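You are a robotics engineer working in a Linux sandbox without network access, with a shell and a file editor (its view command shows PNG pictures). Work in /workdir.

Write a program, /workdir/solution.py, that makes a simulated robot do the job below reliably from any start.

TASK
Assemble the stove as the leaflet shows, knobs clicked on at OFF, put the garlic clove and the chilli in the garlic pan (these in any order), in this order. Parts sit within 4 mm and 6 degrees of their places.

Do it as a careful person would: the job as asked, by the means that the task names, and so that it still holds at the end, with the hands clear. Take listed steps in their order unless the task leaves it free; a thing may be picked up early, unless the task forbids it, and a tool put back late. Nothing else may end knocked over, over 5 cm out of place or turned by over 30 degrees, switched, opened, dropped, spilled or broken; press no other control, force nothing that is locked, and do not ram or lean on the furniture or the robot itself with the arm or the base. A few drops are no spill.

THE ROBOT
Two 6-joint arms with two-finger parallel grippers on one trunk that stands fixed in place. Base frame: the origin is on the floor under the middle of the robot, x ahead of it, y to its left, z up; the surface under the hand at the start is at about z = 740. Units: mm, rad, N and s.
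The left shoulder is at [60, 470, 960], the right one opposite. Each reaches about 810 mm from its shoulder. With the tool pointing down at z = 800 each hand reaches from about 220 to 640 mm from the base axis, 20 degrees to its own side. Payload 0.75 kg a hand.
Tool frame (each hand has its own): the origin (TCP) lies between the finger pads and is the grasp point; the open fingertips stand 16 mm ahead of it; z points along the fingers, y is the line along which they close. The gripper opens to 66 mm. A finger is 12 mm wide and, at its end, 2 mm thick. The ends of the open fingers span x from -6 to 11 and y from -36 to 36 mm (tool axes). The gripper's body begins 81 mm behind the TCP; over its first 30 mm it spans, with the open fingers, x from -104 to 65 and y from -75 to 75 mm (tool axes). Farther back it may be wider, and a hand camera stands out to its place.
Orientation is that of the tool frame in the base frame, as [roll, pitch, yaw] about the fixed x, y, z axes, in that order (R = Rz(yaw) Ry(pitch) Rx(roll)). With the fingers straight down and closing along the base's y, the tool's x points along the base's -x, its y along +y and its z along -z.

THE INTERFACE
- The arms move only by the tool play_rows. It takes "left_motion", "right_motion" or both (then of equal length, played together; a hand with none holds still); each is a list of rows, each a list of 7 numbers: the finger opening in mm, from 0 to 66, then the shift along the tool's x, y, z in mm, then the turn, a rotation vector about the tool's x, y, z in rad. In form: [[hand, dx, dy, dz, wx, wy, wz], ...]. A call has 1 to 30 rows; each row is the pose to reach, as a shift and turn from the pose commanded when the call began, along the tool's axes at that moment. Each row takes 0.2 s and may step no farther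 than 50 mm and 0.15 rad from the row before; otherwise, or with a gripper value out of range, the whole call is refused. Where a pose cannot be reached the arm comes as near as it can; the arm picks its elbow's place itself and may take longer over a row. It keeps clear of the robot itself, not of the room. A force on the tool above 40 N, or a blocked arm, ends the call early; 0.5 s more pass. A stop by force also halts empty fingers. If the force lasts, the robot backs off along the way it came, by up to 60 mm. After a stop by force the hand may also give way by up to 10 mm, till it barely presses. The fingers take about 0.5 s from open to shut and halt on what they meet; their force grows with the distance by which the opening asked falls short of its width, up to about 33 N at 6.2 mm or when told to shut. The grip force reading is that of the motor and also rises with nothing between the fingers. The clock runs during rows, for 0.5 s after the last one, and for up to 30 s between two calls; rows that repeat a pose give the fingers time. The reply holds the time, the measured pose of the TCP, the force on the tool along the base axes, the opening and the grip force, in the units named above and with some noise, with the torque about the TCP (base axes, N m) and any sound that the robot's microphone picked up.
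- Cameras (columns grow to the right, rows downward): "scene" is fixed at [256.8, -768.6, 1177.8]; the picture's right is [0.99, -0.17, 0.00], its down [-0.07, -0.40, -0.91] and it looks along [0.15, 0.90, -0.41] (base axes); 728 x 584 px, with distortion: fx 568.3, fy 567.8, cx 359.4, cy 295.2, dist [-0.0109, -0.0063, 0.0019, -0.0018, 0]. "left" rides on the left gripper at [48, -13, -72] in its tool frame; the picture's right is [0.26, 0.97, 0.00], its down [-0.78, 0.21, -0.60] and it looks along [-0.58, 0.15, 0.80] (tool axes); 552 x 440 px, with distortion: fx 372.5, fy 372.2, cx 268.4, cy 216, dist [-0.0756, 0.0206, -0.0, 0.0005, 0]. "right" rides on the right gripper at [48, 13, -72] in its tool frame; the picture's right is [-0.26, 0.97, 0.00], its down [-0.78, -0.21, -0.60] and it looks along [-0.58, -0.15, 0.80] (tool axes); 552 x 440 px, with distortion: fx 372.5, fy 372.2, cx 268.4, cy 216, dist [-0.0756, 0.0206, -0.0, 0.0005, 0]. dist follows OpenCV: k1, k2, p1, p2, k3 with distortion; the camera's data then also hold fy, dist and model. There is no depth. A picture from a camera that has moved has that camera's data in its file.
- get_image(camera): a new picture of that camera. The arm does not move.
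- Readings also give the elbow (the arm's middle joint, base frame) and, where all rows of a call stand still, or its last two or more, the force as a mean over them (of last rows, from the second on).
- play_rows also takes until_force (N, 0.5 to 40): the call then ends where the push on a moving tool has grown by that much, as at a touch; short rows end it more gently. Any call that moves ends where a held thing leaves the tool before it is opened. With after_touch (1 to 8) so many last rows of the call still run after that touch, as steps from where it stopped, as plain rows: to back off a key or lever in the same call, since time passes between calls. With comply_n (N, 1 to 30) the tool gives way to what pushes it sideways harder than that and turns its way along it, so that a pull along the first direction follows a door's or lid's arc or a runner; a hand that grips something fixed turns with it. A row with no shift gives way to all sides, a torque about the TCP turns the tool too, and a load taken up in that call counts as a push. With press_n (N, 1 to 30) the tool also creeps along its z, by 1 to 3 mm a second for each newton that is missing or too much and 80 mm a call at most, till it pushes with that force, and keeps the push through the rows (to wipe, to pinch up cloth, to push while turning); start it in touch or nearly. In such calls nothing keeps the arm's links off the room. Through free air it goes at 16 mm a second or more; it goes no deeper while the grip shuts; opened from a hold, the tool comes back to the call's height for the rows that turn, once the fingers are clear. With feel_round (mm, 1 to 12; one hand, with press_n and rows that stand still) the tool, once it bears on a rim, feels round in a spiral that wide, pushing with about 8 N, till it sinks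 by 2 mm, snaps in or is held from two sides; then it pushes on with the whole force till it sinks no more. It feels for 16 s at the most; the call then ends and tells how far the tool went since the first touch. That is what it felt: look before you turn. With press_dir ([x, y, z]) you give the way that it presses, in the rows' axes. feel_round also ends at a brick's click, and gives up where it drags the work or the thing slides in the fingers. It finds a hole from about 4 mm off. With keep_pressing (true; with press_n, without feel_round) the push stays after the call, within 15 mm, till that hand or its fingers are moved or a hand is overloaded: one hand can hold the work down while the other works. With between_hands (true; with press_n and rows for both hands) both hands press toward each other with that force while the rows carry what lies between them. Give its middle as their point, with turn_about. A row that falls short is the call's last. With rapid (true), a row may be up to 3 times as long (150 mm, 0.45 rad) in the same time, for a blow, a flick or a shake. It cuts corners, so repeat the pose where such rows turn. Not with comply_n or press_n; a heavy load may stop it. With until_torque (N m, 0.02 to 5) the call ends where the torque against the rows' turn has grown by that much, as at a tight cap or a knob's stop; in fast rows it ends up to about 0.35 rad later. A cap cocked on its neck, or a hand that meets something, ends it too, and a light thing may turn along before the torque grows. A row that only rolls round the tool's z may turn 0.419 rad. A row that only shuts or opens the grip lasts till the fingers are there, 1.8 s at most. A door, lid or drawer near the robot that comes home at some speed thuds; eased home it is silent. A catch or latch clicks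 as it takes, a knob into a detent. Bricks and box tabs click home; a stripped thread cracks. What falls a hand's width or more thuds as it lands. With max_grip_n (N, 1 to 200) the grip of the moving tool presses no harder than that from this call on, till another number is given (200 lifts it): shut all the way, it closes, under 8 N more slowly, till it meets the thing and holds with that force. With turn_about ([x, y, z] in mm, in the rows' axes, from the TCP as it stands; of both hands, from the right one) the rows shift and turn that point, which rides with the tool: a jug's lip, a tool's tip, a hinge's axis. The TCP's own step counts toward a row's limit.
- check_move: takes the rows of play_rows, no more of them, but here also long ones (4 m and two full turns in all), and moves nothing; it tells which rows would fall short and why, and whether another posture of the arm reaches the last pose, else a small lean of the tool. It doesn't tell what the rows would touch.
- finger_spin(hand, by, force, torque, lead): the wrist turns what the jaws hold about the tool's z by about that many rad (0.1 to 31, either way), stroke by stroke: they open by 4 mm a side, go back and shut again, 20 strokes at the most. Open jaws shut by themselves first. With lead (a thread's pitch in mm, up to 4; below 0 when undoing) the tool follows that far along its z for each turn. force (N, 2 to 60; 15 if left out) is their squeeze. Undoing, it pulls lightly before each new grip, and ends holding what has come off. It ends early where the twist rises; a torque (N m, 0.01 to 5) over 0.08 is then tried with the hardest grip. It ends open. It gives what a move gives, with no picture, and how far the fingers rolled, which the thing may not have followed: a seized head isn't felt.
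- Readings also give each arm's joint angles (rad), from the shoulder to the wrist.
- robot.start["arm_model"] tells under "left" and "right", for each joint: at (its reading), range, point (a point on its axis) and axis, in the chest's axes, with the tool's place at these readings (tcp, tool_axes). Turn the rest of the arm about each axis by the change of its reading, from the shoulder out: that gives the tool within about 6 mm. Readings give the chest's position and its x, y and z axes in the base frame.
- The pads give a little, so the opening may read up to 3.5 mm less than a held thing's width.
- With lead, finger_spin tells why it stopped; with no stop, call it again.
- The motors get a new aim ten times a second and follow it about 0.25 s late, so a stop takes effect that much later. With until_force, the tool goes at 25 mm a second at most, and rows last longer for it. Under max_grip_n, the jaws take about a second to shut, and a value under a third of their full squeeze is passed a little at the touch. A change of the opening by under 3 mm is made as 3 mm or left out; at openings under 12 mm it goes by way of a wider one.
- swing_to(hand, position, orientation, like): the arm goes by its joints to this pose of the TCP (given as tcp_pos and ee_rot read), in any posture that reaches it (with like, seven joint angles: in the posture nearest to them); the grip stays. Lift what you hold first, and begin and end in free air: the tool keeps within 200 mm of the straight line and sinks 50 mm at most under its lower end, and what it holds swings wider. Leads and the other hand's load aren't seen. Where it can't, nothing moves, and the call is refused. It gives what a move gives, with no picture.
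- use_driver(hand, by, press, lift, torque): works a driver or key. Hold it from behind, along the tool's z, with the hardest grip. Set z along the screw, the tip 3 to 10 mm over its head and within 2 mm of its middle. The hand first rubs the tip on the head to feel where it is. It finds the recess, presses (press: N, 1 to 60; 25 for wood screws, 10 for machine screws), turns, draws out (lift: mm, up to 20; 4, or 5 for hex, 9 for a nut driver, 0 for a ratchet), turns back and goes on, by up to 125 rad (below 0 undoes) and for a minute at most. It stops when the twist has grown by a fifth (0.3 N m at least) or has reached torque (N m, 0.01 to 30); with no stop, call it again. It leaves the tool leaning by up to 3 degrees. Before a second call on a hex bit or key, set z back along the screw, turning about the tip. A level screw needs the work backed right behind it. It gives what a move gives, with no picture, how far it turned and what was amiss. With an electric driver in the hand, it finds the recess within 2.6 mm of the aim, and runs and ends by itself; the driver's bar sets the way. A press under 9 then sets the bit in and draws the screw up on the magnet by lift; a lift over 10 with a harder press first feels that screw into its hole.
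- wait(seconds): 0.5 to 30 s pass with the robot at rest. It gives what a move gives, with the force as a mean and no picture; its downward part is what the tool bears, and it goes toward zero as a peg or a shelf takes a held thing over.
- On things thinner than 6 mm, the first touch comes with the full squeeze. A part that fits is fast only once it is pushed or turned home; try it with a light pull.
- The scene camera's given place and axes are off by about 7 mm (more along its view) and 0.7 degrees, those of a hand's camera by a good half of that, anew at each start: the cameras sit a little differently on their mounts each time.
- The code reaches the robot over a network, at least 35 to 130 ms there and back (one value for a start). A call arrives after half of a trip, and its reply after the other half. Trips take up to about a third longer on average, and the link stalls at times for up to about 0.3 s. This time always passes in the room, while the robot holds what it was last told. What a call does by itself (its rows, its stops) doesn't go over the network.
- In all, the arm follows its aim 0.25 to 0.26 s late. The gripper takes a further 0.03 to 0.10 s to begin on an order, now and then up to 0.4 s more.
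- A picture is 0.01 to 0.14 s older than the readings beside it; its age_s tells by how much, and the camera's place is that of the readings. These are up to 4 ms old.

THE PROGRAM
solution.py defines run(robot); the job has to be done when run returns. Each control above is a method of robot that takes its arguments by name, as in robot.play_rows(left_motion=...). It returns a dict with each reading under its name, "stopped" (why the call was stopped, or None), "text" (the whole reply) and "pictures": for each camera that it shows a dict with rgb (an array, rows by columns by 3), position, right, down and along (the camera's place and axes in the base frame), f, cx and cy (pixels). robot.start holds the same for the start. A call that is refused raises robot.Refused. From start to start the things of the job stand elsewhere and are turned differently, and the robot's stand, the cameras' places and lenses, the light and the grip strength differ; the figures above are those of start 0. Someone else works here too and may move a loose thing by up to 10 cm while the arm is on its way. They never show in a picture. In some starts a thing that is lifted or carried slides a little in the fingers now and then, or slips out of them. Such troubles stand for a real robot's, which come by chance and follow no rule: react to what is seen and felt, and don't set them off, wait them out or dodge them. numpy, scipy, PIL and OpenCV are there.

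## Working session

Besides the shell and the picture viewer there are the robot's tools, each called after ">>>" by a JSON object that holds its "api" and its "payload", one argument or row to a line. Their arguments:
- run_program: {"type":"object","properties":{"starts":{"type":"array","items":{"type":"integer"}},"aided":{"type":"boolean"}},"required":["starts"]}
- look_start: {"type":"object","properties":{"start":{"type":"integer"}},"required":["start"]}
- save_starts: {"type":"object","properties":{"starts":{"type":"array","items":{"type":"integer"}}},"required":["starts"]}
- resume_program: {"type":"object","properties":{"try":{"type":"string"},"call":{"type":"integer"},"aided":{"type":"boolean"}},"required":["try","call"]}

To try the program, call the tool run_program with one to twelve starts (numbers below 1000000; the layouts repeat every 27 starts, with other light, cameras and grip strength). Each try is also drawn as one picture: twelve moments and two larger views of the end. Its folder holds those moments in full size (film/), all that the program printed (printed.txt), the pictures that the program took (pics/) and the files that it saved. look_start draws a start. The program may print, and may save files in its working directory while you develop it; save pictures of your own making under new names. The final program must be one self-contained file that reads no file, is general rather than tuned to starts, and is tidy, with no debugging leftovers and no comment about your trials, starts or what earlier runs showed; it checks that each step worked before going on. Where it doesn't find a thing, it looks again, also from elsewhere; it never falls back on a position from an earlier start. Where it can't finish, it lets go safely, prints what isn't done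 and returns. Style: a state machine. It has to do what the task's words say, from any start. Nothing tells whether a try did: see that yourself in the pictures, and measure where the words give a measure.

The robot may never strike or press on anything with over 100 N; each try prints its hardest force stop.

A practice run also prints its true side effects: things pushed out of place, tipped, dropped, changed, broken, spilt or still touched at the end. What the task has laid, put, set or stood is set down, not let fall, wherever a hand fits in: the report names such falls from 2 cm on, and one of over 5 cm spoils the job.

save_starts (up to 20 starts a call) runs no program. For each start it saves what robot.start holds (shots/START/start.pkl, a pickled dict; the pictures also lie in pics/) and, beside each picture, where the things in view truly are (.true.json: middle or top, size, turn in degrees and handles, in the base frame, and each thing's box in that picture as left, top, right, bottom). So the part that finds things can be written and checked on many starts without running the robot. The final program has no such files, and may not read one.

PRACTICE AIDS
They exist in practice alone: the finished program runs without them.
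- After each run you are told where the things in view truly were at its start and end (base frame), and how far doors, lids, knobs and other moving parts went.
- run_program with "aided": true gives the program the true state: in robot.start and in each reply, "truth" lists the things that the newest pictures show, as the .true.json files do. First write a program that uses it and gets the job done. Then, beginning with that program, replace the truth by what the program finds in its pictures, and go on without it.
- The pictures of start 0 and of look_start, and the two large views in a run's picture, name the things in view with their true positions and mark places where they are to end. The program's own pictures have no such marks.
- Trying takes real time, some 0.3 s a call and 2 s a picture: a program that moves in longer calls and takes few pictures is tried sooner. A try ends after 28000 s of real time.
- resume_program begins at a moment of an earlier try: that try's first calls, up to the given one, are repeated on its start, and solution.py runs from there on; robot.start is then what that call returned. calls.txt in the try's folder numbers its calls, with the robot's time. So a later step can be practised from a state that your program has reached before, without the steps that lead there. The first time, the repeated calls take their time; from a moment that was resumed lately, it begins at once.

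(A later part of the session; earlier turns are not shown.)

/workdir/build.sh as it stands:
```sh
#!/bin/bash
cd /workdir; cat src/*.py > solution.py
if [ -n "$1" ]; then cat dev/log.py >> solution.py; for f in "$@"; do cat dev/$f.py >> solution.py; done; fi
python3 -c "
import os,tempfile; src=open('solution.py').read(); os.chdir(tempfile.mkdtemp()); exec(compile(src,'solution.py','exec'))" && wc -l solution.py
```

```bash
cd /workdir; cat src/e_parts.py
```

```text
# ---------------------------------------------------------------- the kinds of parts

class Solid:
    """An upright block with rounded corners in its owner's frame, or a ring round a hollow that flares upward."""

    def __init__(self, top, radius=0.0, half=(0, 0), at=(0, 0), yaw=0.0, hollow=-np.inf, flare=0.0):
        self.top, self.radius, self.half, self.hollow, self.flare = top, radius, np.array(half), hollow, flare
        self.pose = turn(z=yaw) @ shift(*at)

    def distance(self, points):
        local = (points - self.pose[:3, 3]) @ self.pose[:3, :3]
        plan, heights = local[:, :2], local[:, 2]
        beyond = np.abs(plan) - self.half
        aside = np.linalg.norm(np.maximum(beyond, 0), axis=1) + np.minimum(beyond.max(1), 0) - self.radius
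        within = (self.hollow + self.flare * heights - np.linalg.norm(plan, axis=1)) / np.hypot(1, self.flare)
        return np.max([aside, within, heights - self.top, -heights], 0)

    def corners(self):
        ways = apply(turn(z=np.pi / 16), circle(1, 0))
        plan = ways * self.radius + np.sign(ways) * np.r_[self.half, 0]
        if self.half.any():
            plan = path(plan, step=25, closed=True).points
        return apply(self.pose, np.r_[plan, plan + [0, 0, self.top]])


def pinch(point, past, tilt=0.0, slope=0.0):
    """Tool pose that pinches across y at a point, with the fingertips that far past it.

    The fingers lean by tilt about the line of closing, and that line rises toward -y by slope.
    """
    return shift(*point) @ turn(x=-slope) @ turn(y=tilt) @ DOWN @ shift(-PADS_X, 0, past - TIPS_Z)


def pinches(point, lowest, ways, tilts):
    """Level pinches round a point whose fingertips reach down to the height lowest."""
    return [upright(*point, way) @ pinch((0, 0, 0), (point[2] - lowest - 5 * abs(np.sin(tilt))) / np.cos(tilt), tilt)
            for way in ways for tilt in tilts]


def rim_pinches(radius, height, past, slope, bearings, tilts):
    """Pinches on a sloping wall, with the hand either way round."""
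    return [turn(z=bearing - np.pi / 2) @ pinch((0, radius, height), past, tilt, slope)
            @ shift(PADS_X) @ turn(z=flip) @ shift(-PADS_X)
            for bearing in bearings for tilt in tilts for flip in (0, np.pi)]


def slope_of(grasp):
    return np.arcsin(abs(grasp[2, 1]))


ROUND = np.arange(24) * np.pi / 12
BOTH_WAYS = (0, np.pi)
TILTS = (0, -0.15, 0.15, -0.3, 0.3, -0.45, -0.58, -0.7, -0.82)


class Kind:
    """What a sort of part looks like, the room that it takes and how it is held.

    A mark is the part of its edges that tells the heading of an otherwise round thing; slack is by how many
    mm its outline may differ from the model, and hue bounds the ratios of red to green and to blue on it.
    A thing that is held by its rim droops till the rim has about the slope hang, and lands on its far edge
    first, whose radius and height are its heel. An open-work thing has bars that fingers can reach between,
    and a light one lines up with fingers that close on it askew.
    """

    def __init__(self, name, edges, solids, grasps, width, gape, period=0.0, mark=None, slack=0.4, hue=None,
                 contrast=0.03, force=200.0, levels=(TRAY_Z, TOP_Z), hang=None, heel=None, rim=None, guesses=4,
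                 bars=None, light=False):
        self.name, self.body, self.mark, self.solids, self.grasps = name, edges, mark, solids, grasps
        self.width, self.gape, self.period, self.slack, self.hue, self.force = width, gape, period, slack, hue, force
        self.contrast, self.levels, self.hang, self.edges = contrast, levels, hang, edges + mark if mark else edges
        self.heel, self.rim, self.bars, self.light = heel, rim, bars or solids, light
        self.corners = np.concatenate([solid.corners() for solid in solids])
        self.radius = np.linalg.norm(self.corners[:, :2], axis=1).max()
        self.height = self.corners[:, 2].max()
        self.focus = (self.corners.min(0) + self.corners.max(0)) / 2
        self.cell = float(np.clip(np.linalg.norm(edges.points[:, :2], axis=1).max() / 18, 1.3, 3.0))
        self.pattern = self.edges[::max(1, len(self.edges.points) // 90) | 1]
        self.stances = headings(np.arange(0, period, min(0.2, 2.2 * self.cell / self.radius)) if period else [0.0])
        self.guises, self.guesses, self.sway, self.odds, self.waist = [self], guesses, 0.01, 0.0, None

    def may_lie(self, tilts, spins=(0.0,), **changes):
        """Adds the guise of such a thing after a fall, leaning by one of the tilts after a spin about its own axis.

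        A guise with a waist has to be stood up again: it is pinched at that height, and falls onto its foot
        when it is let go leaning by less than its tipping.
        """
        guise = copy.copy(self)
        guise.stances, guise.guesses, guise.sway, guise.odds = [], 12, 0.12, -0.08
        vars(guise).update(changes)
        for tilt, spin in itertools.product(tilts, spins):
            pose = turn(x=tilt) @ turn(z=spin) @ shift(z=-self.height / 2)
            pose[2, 3] -= apply(pose, guise.corners)[:, 2].min()
            count = max(21, 2.2 * self.radius / self.cell) if self.period else 1 + 21 * np.sin(tilt)
            guise.stances += [yaw @ pose for yaw in headings(np.linspace(0, 2 * np.pi, round(count), endpoint=False))]
        self.guises.append(guise)

    def may_topple(self, figure, tilts, spins=(0.0,), **changes):
        self.may_lie(tilts, spins, **dict(
            dict(edges=figure, pattern=figure, body=figure, mark=None, corners=np.concatenate(figure.pieces),
                 cell=1.6, guesses=120, slack=0.7, force=15.0), **changes))

    def opening(self, twist):
        """How wide the fingers are opened that come at the thing askew by this angle."""
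        return min(OPEN, self.gape + self.radius * np.sin(abs(twist)))

    def reaches(self, view, pose, miss):
        """How many pixels to seek for the edges, round by round, if the pose may be that many mm off."""
        scale = view.lens[0, 0] / np.linalg.norm(view.pose[:3, 3] - pose[:3, 3])
        last = max(2.0, self.slack * scale / 0.6)
        return np.geomspace(max(miss * scale, 2 * last), last, 4)

    def refine(self, views, pose, spread):
        spread = np.array(spread) * [1, 1, 1, 1, 1, 1 if self.period else 1e-3]
        return fit(views, self.edges, pose, spread, self.reaches(views[0], pose, 1.5 * spread[0]))

    def merit(self, view, match, share=0.77):
        """From 0 to 1: how sure it is that the match shows such a thing, of which that share should be in view."""
        seen, found = match.shares(slice(len(self.body.points)), self.contrast)
        points = apply(match.pose, self.body.points)
        if self.hue and view.off_hue(view.project(points), self.hue).sum() >= 0.55 * view.shows(points).sum():
            return 0.0
        return found * min(1.0, 0.5 + 0.5 * seen / share) * (seen > 0.3 * share)

    def marked(self, match):
        """From 0 to 1: how sure the heading of the match is; it is enough that one kind of the mark's edges shows."""
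        kinds = self.mark.kinds if self.mark else ()
        shares = (match.shares(len(self.body.points) + np.flatnonzero(kinds == kind), 0.08) for kind in set(kinds))
        return max((found * min(1.0, 2 * seen) for seen, found in shares), default=1.0)

    def candidates(self, view, centre, radius):
        """Things of this kind that seem to stand about centre, the best first."""
        things, spread = [], (3 if self.waist else 4,) * 2 + (1.3 + 20 * self.sway, self.sway, self.sway, 0.15)
        for pose in view.search(self.pattern, centre, radius, self.stances, self.cell, self.guesses, 0.5, self.hue):
            match = self.refine([view], pose, spread)
            if self.mark and self.period and self.merit(view, match) > 0.4:
                foot = match.pose[:3, 3]
                turned = [self.refine([view], upright(*foot, heading(guess)), (2, 2, 1, self.sway, self.sway, 0.15))
                          for guess in view.search(self.mark, foot, self.cell, self.stances, self.cell, 3, 0.4)]
                match = max(turned + [match], key=lambda each: self.marked(each) + self.merit(view, each))
            things.append(Thing(self, match.pose, self.merit(view, match), self.marked(match) > 0.55))
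        return sorted(things, key=Thing.rank, reverse=True)

    def confirm(self, pose, view, views):
        """The thing that one of the views shows at this pose, as all of them place it."""
        ray, spread = unit(pose[:3, 3] - view.pose[:3, 3]), (2, 2, 2, self.sway, self.sway, 0.1)
        pose = max((self.refine(views, moved(pose, depth * ray), spread) for depth in np.arange(-24, 25, 8)),
                   key=lambda match: match.found - 0.005 * abs(match.pose[2, 3] - pose[2, 3])).pose
        matches = [self.refine([each], pose, (1, 1, 1, 0.02, 0.02, 0.02)) for each in views]
        merits = sorted(self.merit(each, match, 0.55) for each, match in zip(views, matches))
        plausible = min(abs(lean(stance) - lean(pose)) for stance in self.stances) < 0.3
        headed = np.median([self.marked(match) for match in matches]) > 0.55
        return Thing(self, pose, plausible * np.mean(merits[1:] + merits), headed)

    def near(self, view, frame, pose, spread, tries=120):
        """The thing that the view shows about this pose, which may be off by the spread along the frame's axes."""
        edges = self.edges.seen_from(apply(inverse(pose), view.pose[:3, 3])).at(inverse(frame) @ pose)
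        reaches = self.reaches(view, pose, 3.5)
        starts = np.random.default_rng(0).normal(size=(tries, 6)) * np.linspace(0, 3, tries)[:, None] ** 0.5
        expected = fit([view], self.edges, pose, [1e-3] * 6, reaches[-1:])
        share = np.clip(0.8 * expected.shares(slice(len(self.body.points)), FAINT)[0], 0.1, 0.4)
        unmarked = expected.shares(slice(len(self.body.points), None), FAINT)[0] < 0.3
        best, most = None, -np.inf
        for count, start in enumerate(starts):
            match = fit([view], edges, frame, spread, reaches, start * spread)
            strain = np.linalg.norm(to_vector(inverse(frame) @ match.pose) / spread)
            match.pose = match.pose @ inverse(frame) @ pose
            thing = Thing(self, match.pose, self.merit(view, match, share), unmarked or self.marked(match) > 0.5)
            if thing.rank() - 0.02 * strain > most:
                best, most = thing, thing.rank() - 0.02 * strain
            if best.headed and best.merit > 0.92 - 0.002 * count:
                break
        return best


class Thing:
    """A part that has been seen: how sure that is, whether its heading is known and which step it serves."""

    def __init__(self, kind, pose, merit=1.0, headed=True):
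        self.kind, self.pose, self.merit, self.headed = kind, pose, merit, headed
        self.step = None

    def rank(self):
        return self.merit + 0.2 * self.headed + self.kind.odds

    def middle(self):
        return apply(self.pose, (0, 0, self.kind.height / 2))

    def focus(self):
        return apply(self.pose, self.kind.focus)

    def bottom(self):
        return apply(self.pose, self.kind.corners)[:, 2].min()

    def distance(self, points, closely=False):
        local = apply(inverse(self.pose), points)
        return np.min([solid.distance(local) for solid in (self.kind.bars if closely else self.kind.solids)], axis=0)

    def hulls(self):
        return [apply(self.pose, solid.corners()) for solid in self.kind.solids]

    def clashes(self, other):
        """Whether the two claim the same place."""
        here, there = self.pose[:3, 3], other.pose[:3, 3]
        middles = np.array([here + [0, 0, 9], there + [0, 0, 9]])
        return abs(here[2] - there[2]) < 10 and min(np.linalg.norm(here - there) - 18, other.distance(middles)[0],
                                                    self.distance(middles)[1]) < 0


def lathed(*profile):
    """Corners of a round body with these (radius, height) pairs."""
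    return np.concatenate([circle(radius, z, 28) for radius, z in profile])


def head(name, crown, spigot, bore):
    edges = (ring(bore, 43.5, DARK, count=20) + ring(spigot - 1.4, 43.5, count=36) + ring(crown, 36.6)
             + ring(spigot, 37, outward=1, up=0, count=36) + ring(crown, 25.5, outward=1, up=-0.2))
    kind = Kind(name, edges, [Solid(43.5, crown)], pinches((0, 0, 31), 23, ROUND, TILTS), 2 * crown,
                min(OPEN, 2 * crown + 14), force=8.0)
    figure = Figure([lathed((17, 0), (17, 17.5)), lathed((17, 17.5), (crown, 26.2), (crown, 36.8)),
                     lathed((spigot, 36.8), (spigot, 42), (spigot - 1.4, 43.5))], ANY,
                    ring(bore + 0.5, 43.5, count=16), ring(spigot - 1.4, 43.5, count=20),
                    ring(17, 0, up=-1, count=20), ring(bore + 1.9, 0, up=-1, count=16))
    kind.may_topple(figure, np.linspace(0.3, np.pi, 11), waist=31, tipping=0.4, hue=((0.9, 1.0), (1.4, 2.0)))
    return kind


def cap(name, radius, shoulder_z, foot_z, *top):
    edges = joined([ring(radius, shoulder_z, WARM, -1, 0.35, 60), ring(radius - 0.1, foot_z, WARM, 1, -0.05, 60), *top])
    kind = Kind(name, edges, [Solid(11, radius)], pinches((0, 0, 4), 1, ROUND, TILTS), 2 * radius,
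                min(OPEN, 2 * radius + 14), slack=0.6, hue=((1.0, 1.3), (2.0, 30)), contrast=0.08, force=6.0)
    disc, recess = [lathed((radius, 0), (radius, 8), (radius - 3, 10.5))], ring(radius - 6, 0, up=-1, count=36)
    figure = Figure(disc, WARM)
    kind.may_topple(figure, (0.4, 0.7, 1.0), waist=4.5, tipping=1.15, guesses=20, odds=-0.15)
    kind.may_topple(Figure(disc, WARM, recess), (2.2, 2.5, 2.8, np.pi), waist=4.5, tipping=1.15, guesses=20,
                    body=figure, mark=recess, odds=0.12)
    return kind


def food(name, outline, half_length, tint, hue, contrast):
    """A bent piece of food: rolled by a quarter turn it looks straight, and by two it is bent the other way.

    The tint sets it off from any ground that it may fall on, wood included.
    """
    kind = Kind(name, rounded(outline, 9, WARM), [Solid(18, 10, (half_length - 10, 0))],
                pinches((-4, 0, 9), 2.5, BOTH_WAYS, TILTS), 19, 36, 2 * np.pi, slack=2.0, hue=hue, contrast=contrast,
                force=5.0, levels=(TRAY_Z, TOP_Z, GRATE_Z + 3), guesses=20, light=True)
    x, y, _ = np.array(outline + outline[:1]).T
    tip = x.argmax()
    spine = (np.interp(x, x[:tip + 1], y[:tip + 1]) + np.interp(x, x[:tip - 1:-1], y[:tip - 1:-1]))[:-1] / 2
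    for quarters in range(3):
        rolled = rounded(outline - np.outer(spine, [0, quarters, 0]), 9, tint)
        kind.may_lie([0.0], edges=rolled, pattern=rolled, body=rolled, guesses=20, sway=0.01, odds=0.0)
    return kind


def support_edges():
    arms = []
    for k in range(8):
        inner, outer = (51, 126) if k % 2 else (34.4, 90)
        lines = [path([(inner, 1.8), (inner, -1.8)], 33.6, DARK, face=(1, 0, 0.3))]
        for side in (1, -1):
            lines += [path([(inner + 1, 1.8 * side), (outer - 8, 1.8 * side)], 33.6, side, 5.5, (0, -side, 0.3)),
                      path([(inner + 1, 1.8 * side), (outer - 14, 1.8 * side)], 24.1, side, 5.5, (0, side, 0))]
            if k % 2 == 0:
                lines.append(rod((88.3, 8 * side, 3), (88.3, 80 * side, 3), 2.7, DARK, 8))
        arms.append(joined(lines).at(turn(z=k * np.pi / 4)))
    return joined(arms)


def handle_edges():
    """The handle's outline as it shows against wood, and that of its bright top."""
    core, top = (path(side[::-1], kind=LIGHT, step=6) + path(np.multiply(side, [1, -1, 1]), kind=LIGHT, step=6)
                 for side in ([(97, 4.1, 38.5), (125, 5.3, 44.7), (160, 6.5, 50.5), (205, 5.8, 57.5)],
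                              [(112, 4.9, 43.8), (160, 7.6, 52.5), (198, 7.6, 58.5)]))
    return (Edges(core.points, core.directions, COLD, girths=-3.1) + top).at(turn(z=-0.012))


SPOON_SIDE = np.array([(-109.6, 2.5, 3), (-105.2, 6.6, 4), (20, 6.7, 4), (31.5, 7.7, 4), (41.3, 11.9, 3),
                       (53.7, 17.2, 3), (68, 20.9, 3), (82.4, 21.7, 3), (95, 19.4, 3), (105.1, 12.3, 3),
                       (110.3, 4, 3)])
GARLIC_OUTLINE = [(-18, 4, 3), (-14.4, -4.3, 5), (-8.2, -8.9, 8), (-1, -10.5, 8), (7.2, -7.4, 6), (13.3, -1.2, 3),
                  (17.8, 6.3, 1), (8.1, 7.8, 4), (-2, 9.4, 7), (-12, 10, 6)]
CHILLI_OUTLINE = [(-28.1, 2.8, 5), (-25.1, -3.1, 7), (-19.1, -7.2, 8), (-7.9, -9, 8), (3.9, -8, 7), (17.1, -3.7, 4),
                  (29.7, 4.6, 1), (15, 5.6, 3.5), (-2, 6.6, 7), (-21.2, 9.7, 8), (-26, 8, 6)]
HANDLE_SIDE = np.array([125.0, 8.4, 43.0])

BOWL = Kind("drip bowl", ring(75.8, 25.5, count=72) + ring(32.7, 2.5, count=48)
            + ring(50.7, 2.5, outward=-0.7, up=0.7, count=48) + ring(76, 17.5, outward=1, up=-0.1, count=48),
            [Solid(27, 76, hollow=48, flare=1.0)], rim_pinches(71.8, 21.0, 10, 0.77, ROUND, (0, -0.3, 0.3)), 8, 18,
            hang=1.17, heel=(76, 17.5), rim=(73, 0, 25))
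LARGE_HEAD, SMALL_HEAD = head("large burner head", 28, 21.3, 8.1), head("small burner head", 22, 15.5, 6.6)
LARGE_CAP = cap("large burner cap", 28.6, 9.4, 0)
SMALL_CAP = cap("small burner cap", 22.8, 7.6, -1.2, ring(13, 9.7, count=20))
SUPPORT = Kind("pan support", support_edges(), [Solid(34, half=(91, 91))],
               [turn(z=way) @ grasp for way in ROUND[::6] for grasp in pinches((43, 0, 29), 20, BOTH_WAYS, TILTS)],
               4, 28, np.pi / 2, bars=[Solid(6, 3, (0, 88), (88, 0), way) for way in ROUND[::6]]
               + [Solid(34, 3, (29 + 9 * (k % 2), 0), (62 + 26 * (k % 2), 0), way) for k, way in enumerate(ROUND[::3])])
KNOB = Kind("stove knob", rounded_ring(19.2, 2.3, 4.7, DARK, 60)[np.abs(circle(1, 0, 60)[:, 1]) > 0.4],
            [Solid(8, 19), Solid(25, 2, (15, 4))], pinches((0, 0, 17), 9, BOTH_WAYS, TILTS), 11, 30, 2 * np.pi,
            path(rectangle(7, 1.55), 25, LIGHT, 2.0, closed=True).at(shift(9)), slack=0.7, contrast=0.06,
            force=10.0, light=True)
SPOON = Kind("stirring spoon", rounded(np.r_[SPOON_SIDE * [1, -1, 1], SPOON_SIDE[::-1]], 6, WARM, 5),
             [Solid(11, 7.5, (102, 0)), Solid(11, 22, (8, 0), (80, 0))],
             [grasp for x in (8, -25, -55, -80) for grasp in pinches((x, 0, 5), 1, BOTH_WAYS, TILTS)], 14, 28,
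             2 * np.pi, slack=0.9, hue=((1.1, 1.5), (2.2, 8)), contrast=0.1, force=18.0, levels=(TRAY_Z + 8, GRATE_Z))
PAN = Kind("garlic pan", ring(86.3, 33.9, count=72) + ring(81.3, 33.4, [ANY, DARK] * 30, count=60),
           [Solid(38, 87, hollow=66), Solid(61, 10, (62, 0), (145, 0))],
           [grasp for slope in (0.5, 0.35) for grasp in rim_pinches(
               78.5, 25, 12, slope, np.radians(np.arange(20, 341, 8)), np.linspace(-0.625, 0.625, 11))], 5, 26,
           2 * np.pi, handle_edges(), slack=0.8, levels=(TABLE_Z, GRATE_Z), hang=0.6, heel=(65, 0), rim=(86, 0, 30))
GARLIC = food("garlic clove", GARLIC_OUTLINE, 18, CREAM, ((0.9, 1.0), (1.45, 2.6)), 0.04)
CHILLI = food("chilli", CHILLI_OUTLINE, 30, WARM, ((2.0, 2.0), (30, 30)), 0.25)

BOWL.may_lie((0.15, 0.35, 0.55), guesses=25)
SUPPORT.may_lie((0.2, 0.4), (0, np.pi / 4))
SPOON.may_lie([0.25], (-np.pi / 2, np.pi / 2))
PAN.may_lie([0.0])
KNOB.may_topple(Figure([lathed((19.5, 0), (17.7, 8)), box_points((-17.3, 17.3), (-5.5, 5.5), (8, 25))], DARK),
                (0.5, 1.0, 1.5, 1.85, 2.25, 2.7, np.pi), (0, np.pi / 2), waist=5, tipping=0.8, width=38, gape=54)
```

```bash
cd /workdir; ls dev; cat dev/log.py dev/trace.py; cat tools/mkresume.py; cat tools/rl.py; cat tools/slips.py | head -40
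```

```text
body.py
bowls.py
calib.py
caps.py
deep.py
dropper.py
lenient.py
log.py
offset.py
part.py
resume.py
stats.py
survey.py
trace.py
upto.py
weak.py


# ================= development harness
import pickle, time, traceback
np.set_printoptions(precision=1, suppress=True, linewidth=200)
LOG = []; OUT = open("out.txt", "w")
def note(*a): print(*a, file=OUT, flush=True)
class Proxy:
    def __init__(s, robot): s.r = robot; s.start = robot.start; s.Refused = robot.Refused; s.n = 0; s.truth = robot.start.get("truth"); s.clock = 0
    def __getattr__(s, name):
        def call(**kw):
            s.n += 1
            o = getattr(s.r, name)(**kw); s.truth = o.get("truth") or s.truth; s.clock = o.get("clock", s.clock)
            LOG.append(dict(t="call", n=s.n, name=name, kw=kw, o={k: v for k, v in o.items() if k != "pictures"}))
            for p in o.get("pictures", {}).values(): p["n"] = s.n
            if o.get("stopped") or "press_n" in kw or "sound" in o.get("text", "") or "out of reach" in o.get("text", ""):
                note("  #%d" % s.n, name, "STOP" if o.get("stopped") else "", [l[:230] for l in o["text"].split("\n") if "out of" in l or not l.startswith(("left", "right", "chest", "clock", "truth", "stops so"))])
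            return o
        return call
_view = Arm.view
def _logged_view(self, picture, joints):
    v = _view(self, picture, joints); v.n = picture.get("n", 0)
    LOG.append(dict(t="view", n=v.n, side=self.side, pose=v.pose, mount=self.calibration.mount, width=self.width, joints=joints, foot=self.calibration.foot))
    return v
Arm.view = _logged_view
def dev(main, robot):
    global ROBOT
    ROBOT = Proxy(robot); t0 = time.process_time()
    try: main(ROBOT)
    except Exception: note(traceback.format_exc()); print("CRASH", traceback.format_exc()[-300:])
    finally: note("cpu", round(time.process_time() - t0)); pickle.dump(LOG, open("log.pkl", "wb"))
def P(T, ref=None):
    p = T[:3, 3] - (ref[:3, 3] if ref is not None else 0); t = np.degrees(T[:2, 2])
    return "(%.1f %.1f %.1f|%.1f %.1f %.0f)" % (*p, *t, np.degrees(wrap(heading(T) - (heading(ref) if ref is not None else 0))))
STOVE_T = []
def true_of(thing):
    out = []
    for t in ROBOT.truth or []:
        if t["name"] == "table stove body" and not STOVE_T: STOVE_T.append(upright(*t["centre"][:2], 0, np.radians(t["yaw"] + 90)))
    for t in ROBOT.truth or []:
        if STOVE_T and t["name"] == ("pan" if thing.kind.name == PAN.name else thing.kind.name):
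            p = apply(inverse(STOVE_T[0]), t.get("centre", t.get("top"))); out.append((np.linalg.norm(p - thing.middle()), "T(%.0f %.0f %.0f|%s %.0f)" % (*p, t.get("tilt", ""), t["yaw"] - np.degrees(heading(STOVE_T[0])))))
    return min(out)[1] if out else ""
def wrapm(name, after):
    f = getattr(Job, name)
    def g(self, *a, **k):
        n = ROBOT.n + 1
        try: r = f(self, *a, **k)
        except (Stopped, ROBOT.Refused) as e: note("#%d" % ROBOT.n, name, "EXC", repr(e)[:200]); raise
        except Exception: note(traceback.format_exc()); raise
        after(self, n, r, *a); return r
    setattr(Job, name, g)
def snap(self, tag, thing=None):
    LOG.append(dict(t="mark", n=ROBOT.n, tag=tag, kind=thing.kind.name if thing else None, guise=thing and [g is thing.kind for g in thing.kind.guises].index(True), pose=thing.pose.copy() if thing else None, held=self.held))
SNAPS = {}
def _plan(self, n, r):
    m = self.move
    if r is State.APPROACH: note("#%d t=%.0f PLAN %s try %d %s cost %.1f tilt %.0f from %s to %s" % (ROBOT.n, ROBOT.clock, self.step.name, self.step.tries, m.arm.side, m.cost, np.degrees(lean(self.step.thing.pose @ m.grasp @ DOWN)), P(self.step.thing.pose), P(m.goal)), "TWIST %.1f" % m.twist if m.twist else "")
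    else: note("#%d PLAN ->" % ROBOT.n, r, self.step and self.step.name)
wrapm("plan", _plan)
wrapm("survey", lambda s, n, r: note("SURVEY", [k.name for k in s.missing()], "; ".join("%s %.2f%s %s" % (t.kind.name, t.merit, "" if t.headed else "?", P(t.pose)) for t in s.scene.things)))
wrapm("calibrate", lambda s, n, r: [note("CAL", a.side, a.calibration.errors[:6] * 1e3, a.calibration.errors[18:21], P(inverse(a.calibration.foot))) for a in s.arms])
wrapm("calibrate", lambda s, n, r: LOG.append(dict(t="cal", **{a.side: (a.calibration.origin, a.calibration.errors) for a in s.arms})))
def _look(s, n, v, *a):
    [e for e in LOG if e["t"] == "view"][-1].update(pose=v.pose); s._d = "d%s" % (s.arm.pose[:3, 3] - s.arm.calibration.tool(s.arm.joints)[:3, 3]); true_of(Thing(BOWL, np.eye(4)))
wrapm("look", _look)
_near = Kind.near
def near(self, view, frame, pose, spread, *a):
    r = _near(self, view, frame, pose, spread, *a); LOG.append(dict(t="near", n=view.n, kind=self.name, guise=[g is self for g in self.guises].index(True), frame=frame, pose=pose, spread=spread, out=r.pose, merit=r.merit)); SNAPS["m"] = r.merit; return r
Kind.near = near
def _track(s, n, r, view, thing, *a):
    note("   #%d track" % ROBOT.n, s._d, "%.2f%s %s was %s" % (r.merit, "" if r.headed else "?", P(r.pose), P(thing.pose, r.pose)) if r else "NONE %.2f " % SNAPS["m"] + P(thing.pose), true_of(thing)); snap(s, "track", r or thing)
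wrapm("track", _track)
wrapm("sight_load", lambda s, n, r: (note("   #%d load" % ROBOT.n, s._d, "%.2f" % SNAPS["m"], "" if SNAPS["m"] > SURE else "UNSEEN", "slid", P(s.move.grasp @ s.held), "at", P(s.load().pose), true_of(s.step.thing), "w", s.arm.width), snap(s, "load", s.step.thing)))
wrapm("grasp", lambda s, n, r: note("   #%d grasp" % ROBOT.n, r.name, "w", s.arm.width, s.arm.reply[s.arm.side + "_grasp_force"], P(s.move.grasp @ s.held) if s.held is not None else "MISSED"))
wrapm("bring", lambda s, n, r, h, *a: note("     #%d bring %.0f:" % (ROBOT.n, h), P(s.arm.pose @ s.resting(), s.move.goal), s.arm.reply[s.arm.side + "_contact_force"]))
wrapm("push", lambda s, n, r, h, *a: note("     #%d push %.0f:" % (ROBOT.n, h), P(s.arm.pose @ s.resting(), s.move.goal), s.arm.reply[s.arm.side + "_contact_force"]))
wrapm("check", lambda s, n, r: note("   CHECK", "done" if s.step.done else "FAILED " + r.name, "%.2f" % s.step.misfit(s.step.thing)))
for _n in ("seek", "recover", "review", "centre", "try_again"): wrapm(_n, lambda s, n, r, _n=_n: note("#%d" % n, _n.upper(), r.name, s.step and s.step.thing and P(s.step.thing.pose)))
def D(t): return "g%d %.2f%s mid(%.0f %.0f %.0f) lean %.0f" % ([g is t.kind for g in t.kind.guises].index(True), t.merit, "" if t.headed else "?", *t.middle(), np.degrees(lean(t.pose)))
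wrapm("examine", lambda s, n, r, g: (note("  #%d EXAMINE" % n, D(g), "->", r and D(r), true_of(r or g)), snap(s, "examine", r or g)))
for _n in ("travel",): wrapm(_n, lambda *a: None)
_follow = Arm.follow
def follow(self, poses, free=True, **k):
    r = _follow(self, poses, free, **k); miss = self.pose[:3, 3] - poses[-1][:3, 3]
    force = self.calibration.foot[:3, :3] @ self.reply[self.side + "_contact_force"]
    LOG.append(dict(t="follow", n=ROBOT.n, free=free, ok=r, miss=miss, force=force))
    if not r: note("  #%d blocked" % ROBOT.n, miss, force)
    return r
Arm.follow = follow
def main(robot):
    job = Job(robot); tweak(job); job.run()
def tweak(job): pass
def run(robot): dev(main, robot)
wrapm("relocate", lambda s, n, r: note("#%d RELOCATE" % n, r, P(inverse(s.arms[0].calibration.origin))))
wrapm("look", lambda s, n, r, *a: None)
GOALS = {"drip bowl": [(35, 130, 805), (35, -130, 805)], "large burner head": [(35, 130, 807)], "small burner head": [(35, -130, 807)], "large burner cap": [(35, 130, 827)], "small burner cap": [(35, -130, 827)],
         "pan support": [(35, 130, 827, 0, 90), (35, -130, 827, 0, 90)], "stove knob": [(-104, 130, 823, 0, 360), (-104, -130, 823, 0, 360)], "stirring spoon": [(0, 0, 816, 0, 360)], "pan": [(35, -130, 848, -35, 360)],
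         "garlic clove": [(35, -130, 856)], "chilli": [(35, -130, 856)]}
def judge():
    ROBOT.get_image(camera="scene"); last = {}
    for e in LOG:
        if e["t"] == "call":
            now = {}
            for t in e["o"].get("truth") or []: now.setdefault(t["name"], []).append(t)
            for name, ts in now.items():
                c = lambda t: np.array(t.get("centre", t.get("top")))
                old = sorted(last.get(name, []), key=lambda o: -min(np.linalg.norm(c(o) - c(t)) for t in ts))
                last[name] = (ts + old)[:max(len(ts), len(GOALS.get(name, [0])))]
    if not last: return
    b = last["table stove body"][0]; S = upright(*b["centre"][:2], 0, np.radians(b["yaw"] + 90)); bad = []; worst = 0
    for name, goals in GOALS.items():
        for g in goals:
            d, t = min(((apply(inverse(S), t.get("centre", t.get("top"))) - g[:3], t) for t in last.get(name, [])), key=lambda a: np.linalg.norm(a[0]), default=(np.ones(3) * 999, {}))
            yaw = wrap(t.get("yaw", 0) - b["yaw"] - g[3], g[4]) if len(g) > 3 else 0
            food = name in ("garlic clove", "chilli"); off = np.linalg.norm(d) if not food else max(np.hypot(*d[:2]) / 14, abs(d[2]) / 2); worst = max(worst, off * (not food))
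            if off > 4 or not food and np.hypot(yaw, t.get("tilt") or 0) > 6: bad.append("%s %s yaw %.0f tilt %s" % (name, d.round(), yaw, t.get("tilt")))
    note("JUDGE", "BAD " + "; ".join(bad) if bad else "OK", "worst %.1f" % worst, "stove", apply(inverse(STOVE_T[0]), b["centre"])[:2], "t=%.0f" % ROBOT.clock)
def main(robot):
    job = Job(robot); tweak(job); job.run(); judge()
"""mkresume.py RUN NDONE -> dev/resume.py : restores calibration and the first NDONE steps"""
from rl import *
r=Run(sys.argv[1]); nd=int(sys.argv[2]); out={}
cal=[e for e in r.log if e['t']=='cal']
for side in ('left','right'):
    ks=[k for k,s in sorted(r.views) if s==side]
    e=r.views[(ks[1],side)]; mirror=1 if side=='right' else -1
    gm=inverse(forward(mirror,e['joints']))@given_pose(r.pic(ks[1],side))
    if cal: o,er=cal[0][side]
    else:
        cnt={}
        for v in r.log:
            if v['t']=='view' and v['side']==side: cnt[v['n']]=cnt.get(v['n'],0)+1
        ks=[k for k in ks if cnt[k]>1]
        a=Arm(Fake(r.start),side); shots=[(r.pic(k,side),r.views[(k,side)]['joints']) for k in ks]
        a.calibration.start_from(r.views[(ks[-1],side)]['foot']); print(side,len(ks),calibrate(a,shots),a.calibration.errors[:6]*1e3)
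        o,er=a.calibration.origin,a.calibration.errors
    out[side]=(gm.tolist(),o.tolist(),er.tolist())
open('/workdir/dev/resume.py','w').write(f'''RESUME = {out!r}
STOVE_T.append(np.array({r.S.tolist()!r}))
Arm.given_mount = property(lambda self: np.array(RESUME[self.side][0]))
def _calibrate(self):
    for arm in self.arms:
        arm.calibration.origin = np.array(RESUME[arm.side][1]); arm.calibration.adopt(np.array(RESUME[arm.side][2]))
        arm.synchronise()
    self.scene.to_base = inverse(self.arms[0].calibration.foot)
    self.arm = min(self.arms, key=lambda arm: abs(arm.pose[1, 3]))
    for step in self.steps[:{nd}]:
        step.thing = Thing(step.kind, step.places[0].pose.copy()); step.thing.step = step; step.done = step.reviewed = step.clicked = True
        step.clicked = step.places[0].clicks; self.scene.things.append(step.thing)
    return State.SURVEY
Job.calibrate = _calibrate
''')
from core import *
import json
from lg import rdir
class Run:
    def __init__(s,name):
        s.dir=rdir(name); s.log=pickle.load(open(s.dir+'/log.pkl','rb')); s.start=int(s.dir.split('start')[1])
        s.calls={e['n']:e for e in s.log if e['t']=='call'}
        s.views={}
        for e in s.log:
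            if e['t']=='view': s.views[(e['n'],e['side'])]=e
        from lay import truth
        s.t0=truth(s.start%27); b=s.t0['table stove body'][0]; s.S=upright(b[0],b[1],0,np.radians(b[3]+90))
    def pic(s,n,side):
        if n==0: f=f'{s.dir}/pics/000_{side}'
        else:
            fs=sorted((x for x in glob.glob(s.dir+'/pics/*.png') if not x.split('/')[-1].startswith('000_')),key=lambda x:int(x.split('/')[-1].split('_')[0])); ns=[k for k in sorted(s.calls) if s.calls[k]['name']=='get_image']
            f=fs[ns.index(n)][:-4]; assert f.endswith(side)
        p=json.load(open(f+'.json')); p['rgb']=cv2.imread(f+'.png')[...,::-1].copy(); return p
    def view(s,n,side=None):
        side=side or s.calls[n]['kw']['camera']; e=s.views[(n,side)]; tool=e['pose']@inverse(e['mount'])
        v=View(s.pic(n,side),e['pose']).without(apply(tool,h) for h in finger_pair(FINGER_HULL,e['width'])); v.tool=tool; v.e=e; v.n=n; return v
    def truth(s,n=None):
        out=[]
        for t in s.calls[n]['o'].get('truth',[]):
            if 'centre' in t: out.append((t['name'],apply(inverse(s.S),t['centre']),np.radians(t.get('yaw',0))-heading(s.S),t))
        return out
def label(im,t):
    im=np.ascontiguousarray(im); cv2.putText(im,str(t),(4,14),0,0.5,(0,0,0),3); cv2.putText(im,str(t),(4,14),0,0.5,(255,255,0),1); return im
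class Fake:
    def __init__(s,st): s.start=pickle.load(open(f'/workdir/shots/{st%27}/start.pkl','rb'))
def recal(r,side,verbose=False):
    a=Arm(Fake(r.start),side); ks=[k for k,s in sorted(r.views) if s==side and not r.views[(k,s)].get('tag')]
    if side=='left': ks=ks[:10]
    shots=[(r.pic(k,side),r.views[(k,side)]['joints']) for k in ks]
    a.calibration.origin=r.views[(ks[-1],side)]['foot']; a.calibration.adopt(a.calibration.errors); n=calibrate(a,shots); a.ks=ks; a.shots=shots
    return a
def survey(name):
    import os
    r=Run(name); f=f'/workdir/view/cal_{name}.pkl'
    if not os.path.exists(f): pickle.dump({s:(lambda c:(c.origin,c.errors))(recal(r,s).calibration) for s in ('left','right')},open(f,'wb'))
    C=pickle.load(open(f,'rb')); out=[]
    for (n,side),e in sorted(r.views.items()):
        if e.get('tag'):
            a=Arm(Fake(r.start),side); a.calibration.origin=C[side][0]; a.calibration.adopt(C[side][1]); v=a.view(r.pic(n,side),e['joints']); v.n=n; v.side=side; out.append(v)
    return r,out
def tr(r):
    return [(k,apply(inverse(r.S),p[:3]),np.radians(p[3])-heading(r.S)) for k,l in r.t0.items() for p in l]
import glob,re,sys
for d in sorted(glob.glob('/workdir/runs/0*_start*')):
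    if int(d.split('/')[-1][:3]) < int(sys.argv[1]): continue
    try: L=open(d+'/out.txt').read().split('\n')
    except Exception: continue
    last=''; n=0
    for i,l in enumerate(L):
        if ' PLAN ' in l and ' try ' in l: last=l; n+=1
        if 'left the tool' in l:
            T=[m.group(0) for x in L[i+1:i+14] for m in [re.search(r'T\([^)]*\)',x)] if m]
            at=[m.group(0) for x in L[i+1:i+6] if 'RECOVER' in x for m in [re.search(r'\([^|]*\|',x)] if m]
            m=re.search(r'PLAN (.*) try (\d+) (\w+) cost \S+ tilt (\d+) from (\([^|]*)\|.* to (\([^|]*)',last)
            print(d.split('/')[-1], 'carry',n, m and (m.group(1)[:22],m.group(3)[0],m.group(4),m.group(5),m.group(6)), at[:1], T[:1])
```

```bash
cd /workdir; cat src/f_scene.py src/d_arm.py
```

```text
# ---------------------------------------------------------------- what stands where, and ways round it

HAND_BODY = np.r_[box_points((-30, 0, 33), np.linspace(-78, 78, 9), (-76, -105)),
                  box_points((47, 68), (-28, 0, 28), (-70, -97)),
                  box_points((-112, -85, -55), (-30, 0, 30), (-95, -140)),
                  box_points((-35, 35), (-35, 35), (-140, -180, -220))]
FINGER_BODY = np.array([(-2, 1, 14), (8, 1, 14), (3, 3, 14), (-8, 2, 0), (12, 2, 0), (3, 10, 0), (-15, 3, -20),
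                        (16, 3, -20), (3, 19, -20), (-24, 4, -42), (28, 4, -42), (-20, 27, -42), (26, 27, -42)], float)


class Scene:
    """The things seen so far, in the stove's frame."""

    BODY = Solid(TOP_Z - 2, half=(HALF_DEPTH, HALF_WIDTH))
    SPINDLE = Solid(TOP_Z + 11, 3, at=(SPINDLE_X, SIDE_Y))
    PEDESTAL = Solid(868, half=(185, 900))
    LEAFLET_X, LEAFLET_LEAN = 400.0, 0.25

    def __init__(self):
        self.things, self.vacated = [], []
        self.to_base = np.eye(4)

    def add(self, new):
        """Takes a thing in unless a surer one holds its place."""
        rivals = [thing for thing in self.things if thing.clashes(new)]
        if all(thing.step is None and thing.rank() < new.rank() for thing in rivals):
            self.things = [thing for thing in self.things if thing not in rivals] + [new]

    def admits(self, new):
        """Whether the thing could be resting there, and isn't a known one of about its size."""
        alike = (thing for thing in self.things if 0.6 < thing.kind.radius / new.kind.radius < 1.7)
        return (TABLE_Z - 8 < new.bottom() < self.floor(new.middle()) + 35
                and all(np.linalg.norm(thing.middle() - new.middle()) > 17 for thing in alike))

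    def clearings(self, thing):
        """Level spots with room for the thing: the stove's panel, then those that parts were taken from."""
        spots = [PANEL] + sorted(self.vacated, key=lambda spot: np.linalg.norm(spot - thing.middle()))
        return [spot for spot in spots if self.distance(circle(thing.kind.radius, 14) + spot, thing).min() > 8]

    def floor(self, point):
        """The height of the table, the stove or the parts on it at this spot."""
        fitted = copy.copy(self)
        fitted.things = [thing for thing in self.things if thing.step and thing.step.done]
        column = np.array([(point[0], point[1], z) for z in np.arange(TABLE_Z, TABLE_Z + 160, 2.0)])
        return column[fitted.distance(column) <= 0, 2].max()

    def distance(self, points, but=None, closely=False):
        """How far each point is from the table, the stove and all known things but one."""
        folded = np.c_[points[:, 0], np.abs(points[:, 1]), points[:, 2]]
        in_well = np.linalg.norm(folded[:, :2] - [BURNER_X, SIDE_Y], axis=1) < 64
        distances = [points[:, 2] - TABLE_Z - 1, self.BODY.distance(points) + 24 * in_well,
                     self.SPINDLE.distance(folded), self.PEDESTAL.distance(apply(self.to_base, points)),
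                     self.LEAFLET_X + self.LEAFLET_LEAN * (points[:, 2] - TABLE_Z) - points[:, 0]]
        low, high = points.min(0) - 40, points.max(0) + 40
        for thing in self.things:
            middle, size = thing.pose[:3, 3], thing.kind.radius + thing.kind.height
            if thing is not but and np.all(middle + size > low) and np.all(middle - size < high):
                distances.append(thing.distance(points, closely))
        return np.min(distances, axis=0)

    def room(self, tools, points, but=None, closely=False):
        """The least room round these points of the tool frame at any of these poses."""
        return self.distance(np.concatenate([apply(tool, points) for tool in tools]), but, closely).min()


def fingers(opening):
    return np.concatenate(finger_pair(FINGER_BODY, opening))


def hand(opening):
    return np.r_[HAND_BODY, fingers(opening)]


def aimed(arm, target, distance, swing, pitch, row=-0.2):
    """Tool pose that shows the target from that far off, at that height in the picture."""
    toward = np.asarray(target) - arm.shoulder
    tool = turn(z=np.arctan2(toward[1], toward[0]) + swing) @ turn(y=-pitch) @ DOWN
    return moved(tool, target - apply(tool @ arm.calibration.mount, distance * unit(np.array([0, row, 1]))))


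def viewpoint(arm, scene, target, distance, swing=0.0, pitch=-0.35, exposed=False):
    """The free and reachable pose for a look at the target that comes nearest to this swing and pitch.

    The elbow stays bent, as a stretched arm's readings are less true. If the target is to be exposed, nothing known
    may stand in the line of sight.
    """
    choices = itertools.product((0, -0.4, 0.4, -0.8, 0.8), np.arange(-0.6, 0.95, 0.1), (1, 1.2, 1.45, 1.75, 0.85))
    for more, tilt, scale in sorted(choices, key=lambda c: abs(c[0]) + 1.5 * abs(c[1] - pitch) + 2 * abs(c[2] - 1)):
        pose = aimed(arm, target, distance * scale, swing + more, tilt)
        easy = arm.reaches(pose) and arm.joints_for(pose)[2] > BENT_ELBOW
        if easy and pose[2, 3] > TABLE_Z + 85 and scene.room([pose], hand(OPEN)) > 30:
            sight = np.linspace(target, (pose @ arm.calibration.mount)[:3, 3], 30)
            room = scene.distance(sight, closely=True)
            if not exposed or room[4:].min() > min(room[0], 14) - 2:
                return pose
    return None


def route(arm, scene, goal, load, clearance):
    """Poses that lead to the goal: up as far as need be, across, with a load straight if that can be, and down."""
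    start, points, pace = arm.pose, hand(max(arm.width, arm.opening)), 0.6 if load else 1.0
    if load:
        points = np.r_[points, apply(inverse(start) @ load.pose, load.kind.corners)]
    best, most = None, -np.inf
    for height in min(start[2, 3], goal[2, 3]) + np.arange(0, 260, 12):
        ends = [moved(pose, (0, 0, max(0.0, height - pose[2, 3]))) for pose in (start, goal)]
        first, last = arm.joints_near(ends[0], arm.joints), arm.joints_near(ends[1], arm.joints_for(goal))
        count = int(np.max(np.abs(last - first) / [0.07, 0.08, 0.1, 0.12, 0.12, 0.13]) / pace) + 2
        across = [arm.drift @ arm.calibration.tool(joints) for joints in np.linspace(first, last, count)]
        if load:
            line = np.linspace(across[0][:3, 3], across[-1][:3, 3], count)
            straight = [moved(pose, point - pose[:3, 3]) for pose, point in zip(across, line)]
            across = straight if all(map(arm.reaches, straight)) else across
        room = scene.room(across, points, load)
        if room > most:
            best, most = across, room
        if room >= clearance:
            break
    return arm.line(start, best[0], 22 * pace)[:-1] + best + arm.line(best[-1], goal, 20 * pace)


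# ---------------------------------------------------------------- one arm: its calibration, moves and camera

class Calibration:
    """Where an arm's tool and camera truly are for given joint readings, in the stove's frame."""

    SPREAD = np.r_[0.01, 0.03, 0.03, 0.06, 0.06, 0.06,            # offsets of the joints
                   1e-6, 0.001, 0.001, 0.005, 0.005, 1e-6,        # their give under load
                   30, 30, 4, 0.004, 0.004, 0.1,                  # the arm's foot
                   3.5, 2.5, 4, 0.005, 0.005, 0.005]              # the camera's mount
    GIVE = np.r_[0, 0.0003, 0, -0.005, -0.005, 0]
    JITTER = np.r_[0.3, 0.3, 0.3, 0.002, 0.002, 0.002]
    FINGER_JITTER = np.r_[0.7, 0.3, 0.3, 0.0007, 0.0007, 0.0007]

    def __init__(self, side):
        self.side, self.mirror = side, 1 if side == "right" else -1
        self.origin = np.eye(4)
        self.finger_match = None
        self.adopt(np.zeros(len(self.SPREAD)))

    def start_from(self, origin):
        self.origin = origin
        self.adopt(self.errors)

    def adopt(self, errors):
        self.errors = errors
        self.offsets, give, foot, mount = errors.reshape(4, 6)
        self.give = self.GIVE + give
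        pivot = shift(*shoulder(self.mirror))
        self.foot = self.origin @ pivot @ from_vector(foot) @ inverse(pivot)
        self.mount = MOUNTS[self.side] @ from_vector(mount)

    def tool(self, joints):
        return self.foot @ forward(self.mirror, joints + self.offsets + self.give * loads(joints))

    def joints(self, tool):
        true = backward(self.mirror, inverse(self.foot) @ tool)
        return true - self.offsets - self.give * loads(true - self.offsets)

    def solve(self, sightings):
        """Fits all errors to the fingers as seen and to (joints, match) pairs that locate the camera."""
        def weight(match, floor):
            spread = np.linalg.inv(match.information / 4 + 1e-6 * np.eye(6)) + np.diag(floor ** 2)
            return np.linalg.cholesky(np.linalg.inv(spread)).T

        weights = [weight(match, self.JITTER) for _, match in sightings]
        finger_weight = weight(self.finger_match, self.FINGER_JITTER)

        def misses(scaled):
            self.adopt(scaled * self.SPREAD)
            rows = [scaled, finger_weight @ to_vector(inverse(self.finger_match.pose) @ self.mount)]
            for (joints, match), weights_here in zip(sightings, weights):
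                miss = weights_here @ to_vector(inverse(match.pose) @ self.tool(joints) @ self.mount)
                rows.append(miss / (1 + miss @ miss / 25) ** 0.4)
            return np.concatenate(rows)

        self.adopt(least_squares(misses, self.errors / self.SPREAD, method="lm").x * self.SPREAD)


class Arm:
    """Moves the tool through true poses, allowing for the sag and the friction of the joints."""

    SAG = np.array([0, 2.3, 3.0, 0, 10, 0]) * 1e-3

    def __init__(self, robot, side):
        self.robot, self.side = robot, side
        self.calibration = Calibration(side)
        self.mirror = self.calibration.mirror
        self.drift = np.eye(4)
        self.extra_sag, self.empty_sag = np.zeros(6), np.zeros(6)
        self.friction = np.array([4, 11, 10, 3, 3, 4]) * 1e-3
        self.opening, self.heard = OPEN, ""
        self.read(robot.start)
        self.command, self.in_step = self.joints - self.sag(self.joints), False

    def read(self, reply):
        pose = shift(*reply[self.side + "_tcp_pos"])
        pose[:3, :3] = Rotation.from_euler("xyz", reply[self.side + "_ee_rot"]).as_matrix()
        self.joints = backward(self.mirror, pose)
        self.width = reply[self.side + "_gripper_width"]
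        self.heard += "".join(line for line in reply.get("text", "").splitlines() if "heard" in line)
        self.reply = reply

    @property
    def pose(self):
        return self.drift @ self.calibration.tool(self.joints)

    @property
    def shoulder(self):
        return apply(self.calibration.foot, shoulder(self.mirror))

    def joints_for(self, pose):
        return self.calibration.joints(inverse(self.drift) @ pose)

    def joints_near(self, pose, joints):
        """The posture within the limits that comes nearest to the pose on the way from these joint angles."""
        return np.clip(joints + wrap(self.joints_for(pose) - joints), JOINT_LOW - 0.03, JOINT_HIGH + 0.03)

    def reaches(self, pose):
        return within_limits(self.joints_for(pose))

    def sag(self, joints):
        return self.SAG * loads(joints) + self.extra_sag

    def play(self, commands, **options):
        """Plays joint commands as rows; tells whether all of them were played."""
        steps, last = [], self.command
        for command in commands:
            step = to_vector(inverse(forward(self.mirror, last)) @ forward(self.mirror, command))
            count = int(max(np.linalg.norm(step[:3]) / 42, np.linalg.norm(step[3:]) / 0.13)) + 1
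            steps += list(np.linspace(last, command, count + 1)[1:])
            last = command
        for first in range(0, len(steps), 30):
            chunk = steps[first:first + 30]
            origin = inverse(forward(self.mirror, self.command))
            rows = [[self.opening] + to_vector(origin @ forward(self.mirror, step)).tolist() for step in chunk]
            self.read(self.robot.play_rows(**{self.side + "_motion": rows}, **options))
            self.command = chunk[-1]
            cut_short = self.reply["stopped"] or "out of reach" in self.reply["text"]
            if cut_short or "press_n" in options:
                self.command, self.in_step = self.joints - self.sag(self.joints), False
                return not cut_short
        return True

    def synchronise(self):
        """Makes the commanded pose known again, by a swing to where the arm already is."""
        if not self.in_step:
            command = self.joints - self.sag(self.joints)
            pose = forward(self.mirror, command)
            try:
                self.read(self.robot.swing_to(hand=self.side, position=pose[:3, 3].tolist(),
                                              orientation=Rotation.from_matrix(pose[:3, :3]).as_euler("xyz").tolist()))
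            except self.robot.Refused:
                return
            self.command, self.in_step = command, not self.reply["stopped"]

    def follow(self, poses, free=True, **options):
        """One row for each pose; in free air the sag and friction that show at the end are learnt."""
        resting, ways, commands = self.joints, np.zeros(6), []
        for pose in poses:
            joints = self.joints_near(pose, resting)
            moving = np.abs(joints - resting) > 0.0015
            ways, resting = np.where(moving, np.sign(joints - resting), ways), np.where(moving, joints, resting)
            commands.append(resting - self.sag(resting) + ways * self.friction)
        done = self.play(commands + commands[-1:], **options)
        if done and free:
            miss = self.pose[:3, 3] - poses[-1][:3, 3]
            force = self.calibration.foot[:3, :3] @ self.reply[self.side + "_contact_force"]
            if np.linalg.norm(miss) > 6 and force @ unit(miss) > 9:
                return False
            surprise = np.clip(self.joints - resting, -0.02, 0.02) * np.abs(ways) * self.in_step
            self.extra_sag += 0.4 * surprise
            self.friction = np.clip(self.friction - 0.12 * surprise * ways, 0.001, 0.02)
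        return done

    def line(self, start, end, step=30.0):
        change = to_vector(inverse(start) @ end)
        count = int(max(np.linalg.norm(change[:3]) / step, np.linalg.norm(change[3:]) / (step * 0.004))) + 1
        return [blend(start, end, (k + 1) / count) for k in range(count)]

    def move(self, pose, step=30.0, free=True, **options):
        return self.follow(self.line(self.pose, pose, step), free, **options)

    def settle(self, pose, tolerance=0.8, point=(0, 0, TIPS_Z), tries=5):
        """Moves till this point of the tool lies within the tolerance of where the pose has it."""
        for _ in range(tries):
            if np.linalg.norm(apply(self.pose, point) - apply(pose, point)) < tolerance:
                break
            if not self.move(pose, 15.0):
                return False
        return True

    def grip(self, opening, force=200.0):
        """Opens or shuts the fingers with the arm at rest."""
        if self.opening > 0:
            self.empty_sag = self.extra_sag.copy()
        self.opening, self.extra_sag = float(opening), self.empty_sag.copy()
        return self.play([self.joints - self.sag(self.joints)] * 4, max_grip_n=force)

    def picture(self):
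        """A new picture, with the joint readings that belong to it."""
        picture = self.robot.get_image(camera=self.side)["pictures"][self.side]
        tool = given_pose(picture) @ inverse(self.given_mount)
        self.joints = backward(self.mirror, tool)
        return picture

    @property
    def given_mount(self):
        start = self.robot.start
        tool = shift(*start[self.side + "_tcp_pos"])
        tool[:3, :3] = Rotation.from_euler("xyz", start[self.side + "_ee_rot"]).as_matrix()
        return inverse(tool) @ given_pose(start["pictures"][self.side])

    def view(self, picture, joints):
        tool = self.drift @ self.calibration.tool(joints)
        return View(picture, tool @ self.calibration.mount).without(
            apply(tool, hull) for hull in finger_pair(FINGER_HULL, self.width))


def given_pose(picture):
    pose = shift(*picture["position"])
    axes = np.array([picture["right"], picture["down"], picture["along"]]).T
    pose[:3, :3] = Rotation.from_matrix(axes).as_matrix()
    return pose
```

```bash
cd /workdir; ./build.sh trace; cat dev/dropper.py; cat dev/weak.py; cat dev/upto.py dev/part.py
```

```text
2129 solution.py
def _missing(self):
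    kinds = [step.kind for step in leaflet()]
    known = [thing.kind for thing in self.scene.things if thing.headed]
    return [kind for kind in dict.fromkeys(kinds) if known.count(kind) < kinds.count(kind)]
Job.missing = _missing
def tweak(job): job.steps = [job.steps[k] for k in STEPS]
RNG = np.random.default_rng(int(time.time() * 1000)); DROPS = {}
_travel = Job.travel
def travel(self, arm, goal):
    step = self.step
    if self.held is None or DROPS.get(step, 0) >= MOST_DROPS or step.thing.kind.waist or RNG.random() < 0.45: return _travel(self, arm, goal)
    DROPS[step] = DROPS.get(step, 0) + 1
    arm.synchronise(); arm.drift = np.eye(4); poses = route(arm, self.scene, goal, self.load(), 22); arm.follow(poses[:RNG.integers(1, len(poses))]); up = arm.pose; a = 0
    for _ in range(30 * TILTED):
        a = RNG.choice([-1, 1]) * RNG.uniform(0.4, 1.1); pose = moved(up, (0, 0, 15)) @ (turn(y=a) if RNG.random() < 0.5 else turn(x=a))
        if arm.reaches(pose) and self.scene.room([pose], HAND_BODY) > 10: arm.move(pose); break
    arm.grip(OPEN); note("#%d DROP" % ROBOT.n, step.name, "by %.0f" % np.degrees(a), P(self.load().pose))
    raise Stopped
Job.travel = travel
_seek = Job.seek
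def seek(self):
    r = _seek(self)
    if r is State.FINISH: note("LOST"); self.step.done = True; self.steps.remove(self.step); return State.PLAN
    return r
Job.seek = seek
_plan2 = Job.plan
def plan2(self):
    r = _plan2(self)
    if r is State.FINISH: note("SKIP"); self.steps.remove(self.step); return State.PLAN
    return r
Job.plan = plan2
MOST_STOPS = 60
STEPS, MOST_DROPS, TILTED = range(14), 1, False
CLICK_FORCES = (3,)
STEPS = [8, 9]
def _missing(self):
    kinds = [step.kind for step in self.steps]
    known = [thing.kind.name for thing in self.scene.things if thing.headed]
    return [kind for kind in dict.fromkeys(kinds) if known.count(kind.name) < kinds.count(kind)]
def tweak(job): job.steps = job.steps[:8]
MOST_TRIES = 6
def _missing(self):
    kinds = [step.kind for step in leaflet()]
    known = [thing.kind for thing in self.scene.things if thing.headed]
    return [kind for kind in dict.fromkeys(kinds) if known.count(kind) < kinds.count(kind)]
Job.missing = _missing
def tweak(job): job.steps = [job.steps[k] for k in STEPS]
STEPS = [0, 1]
```

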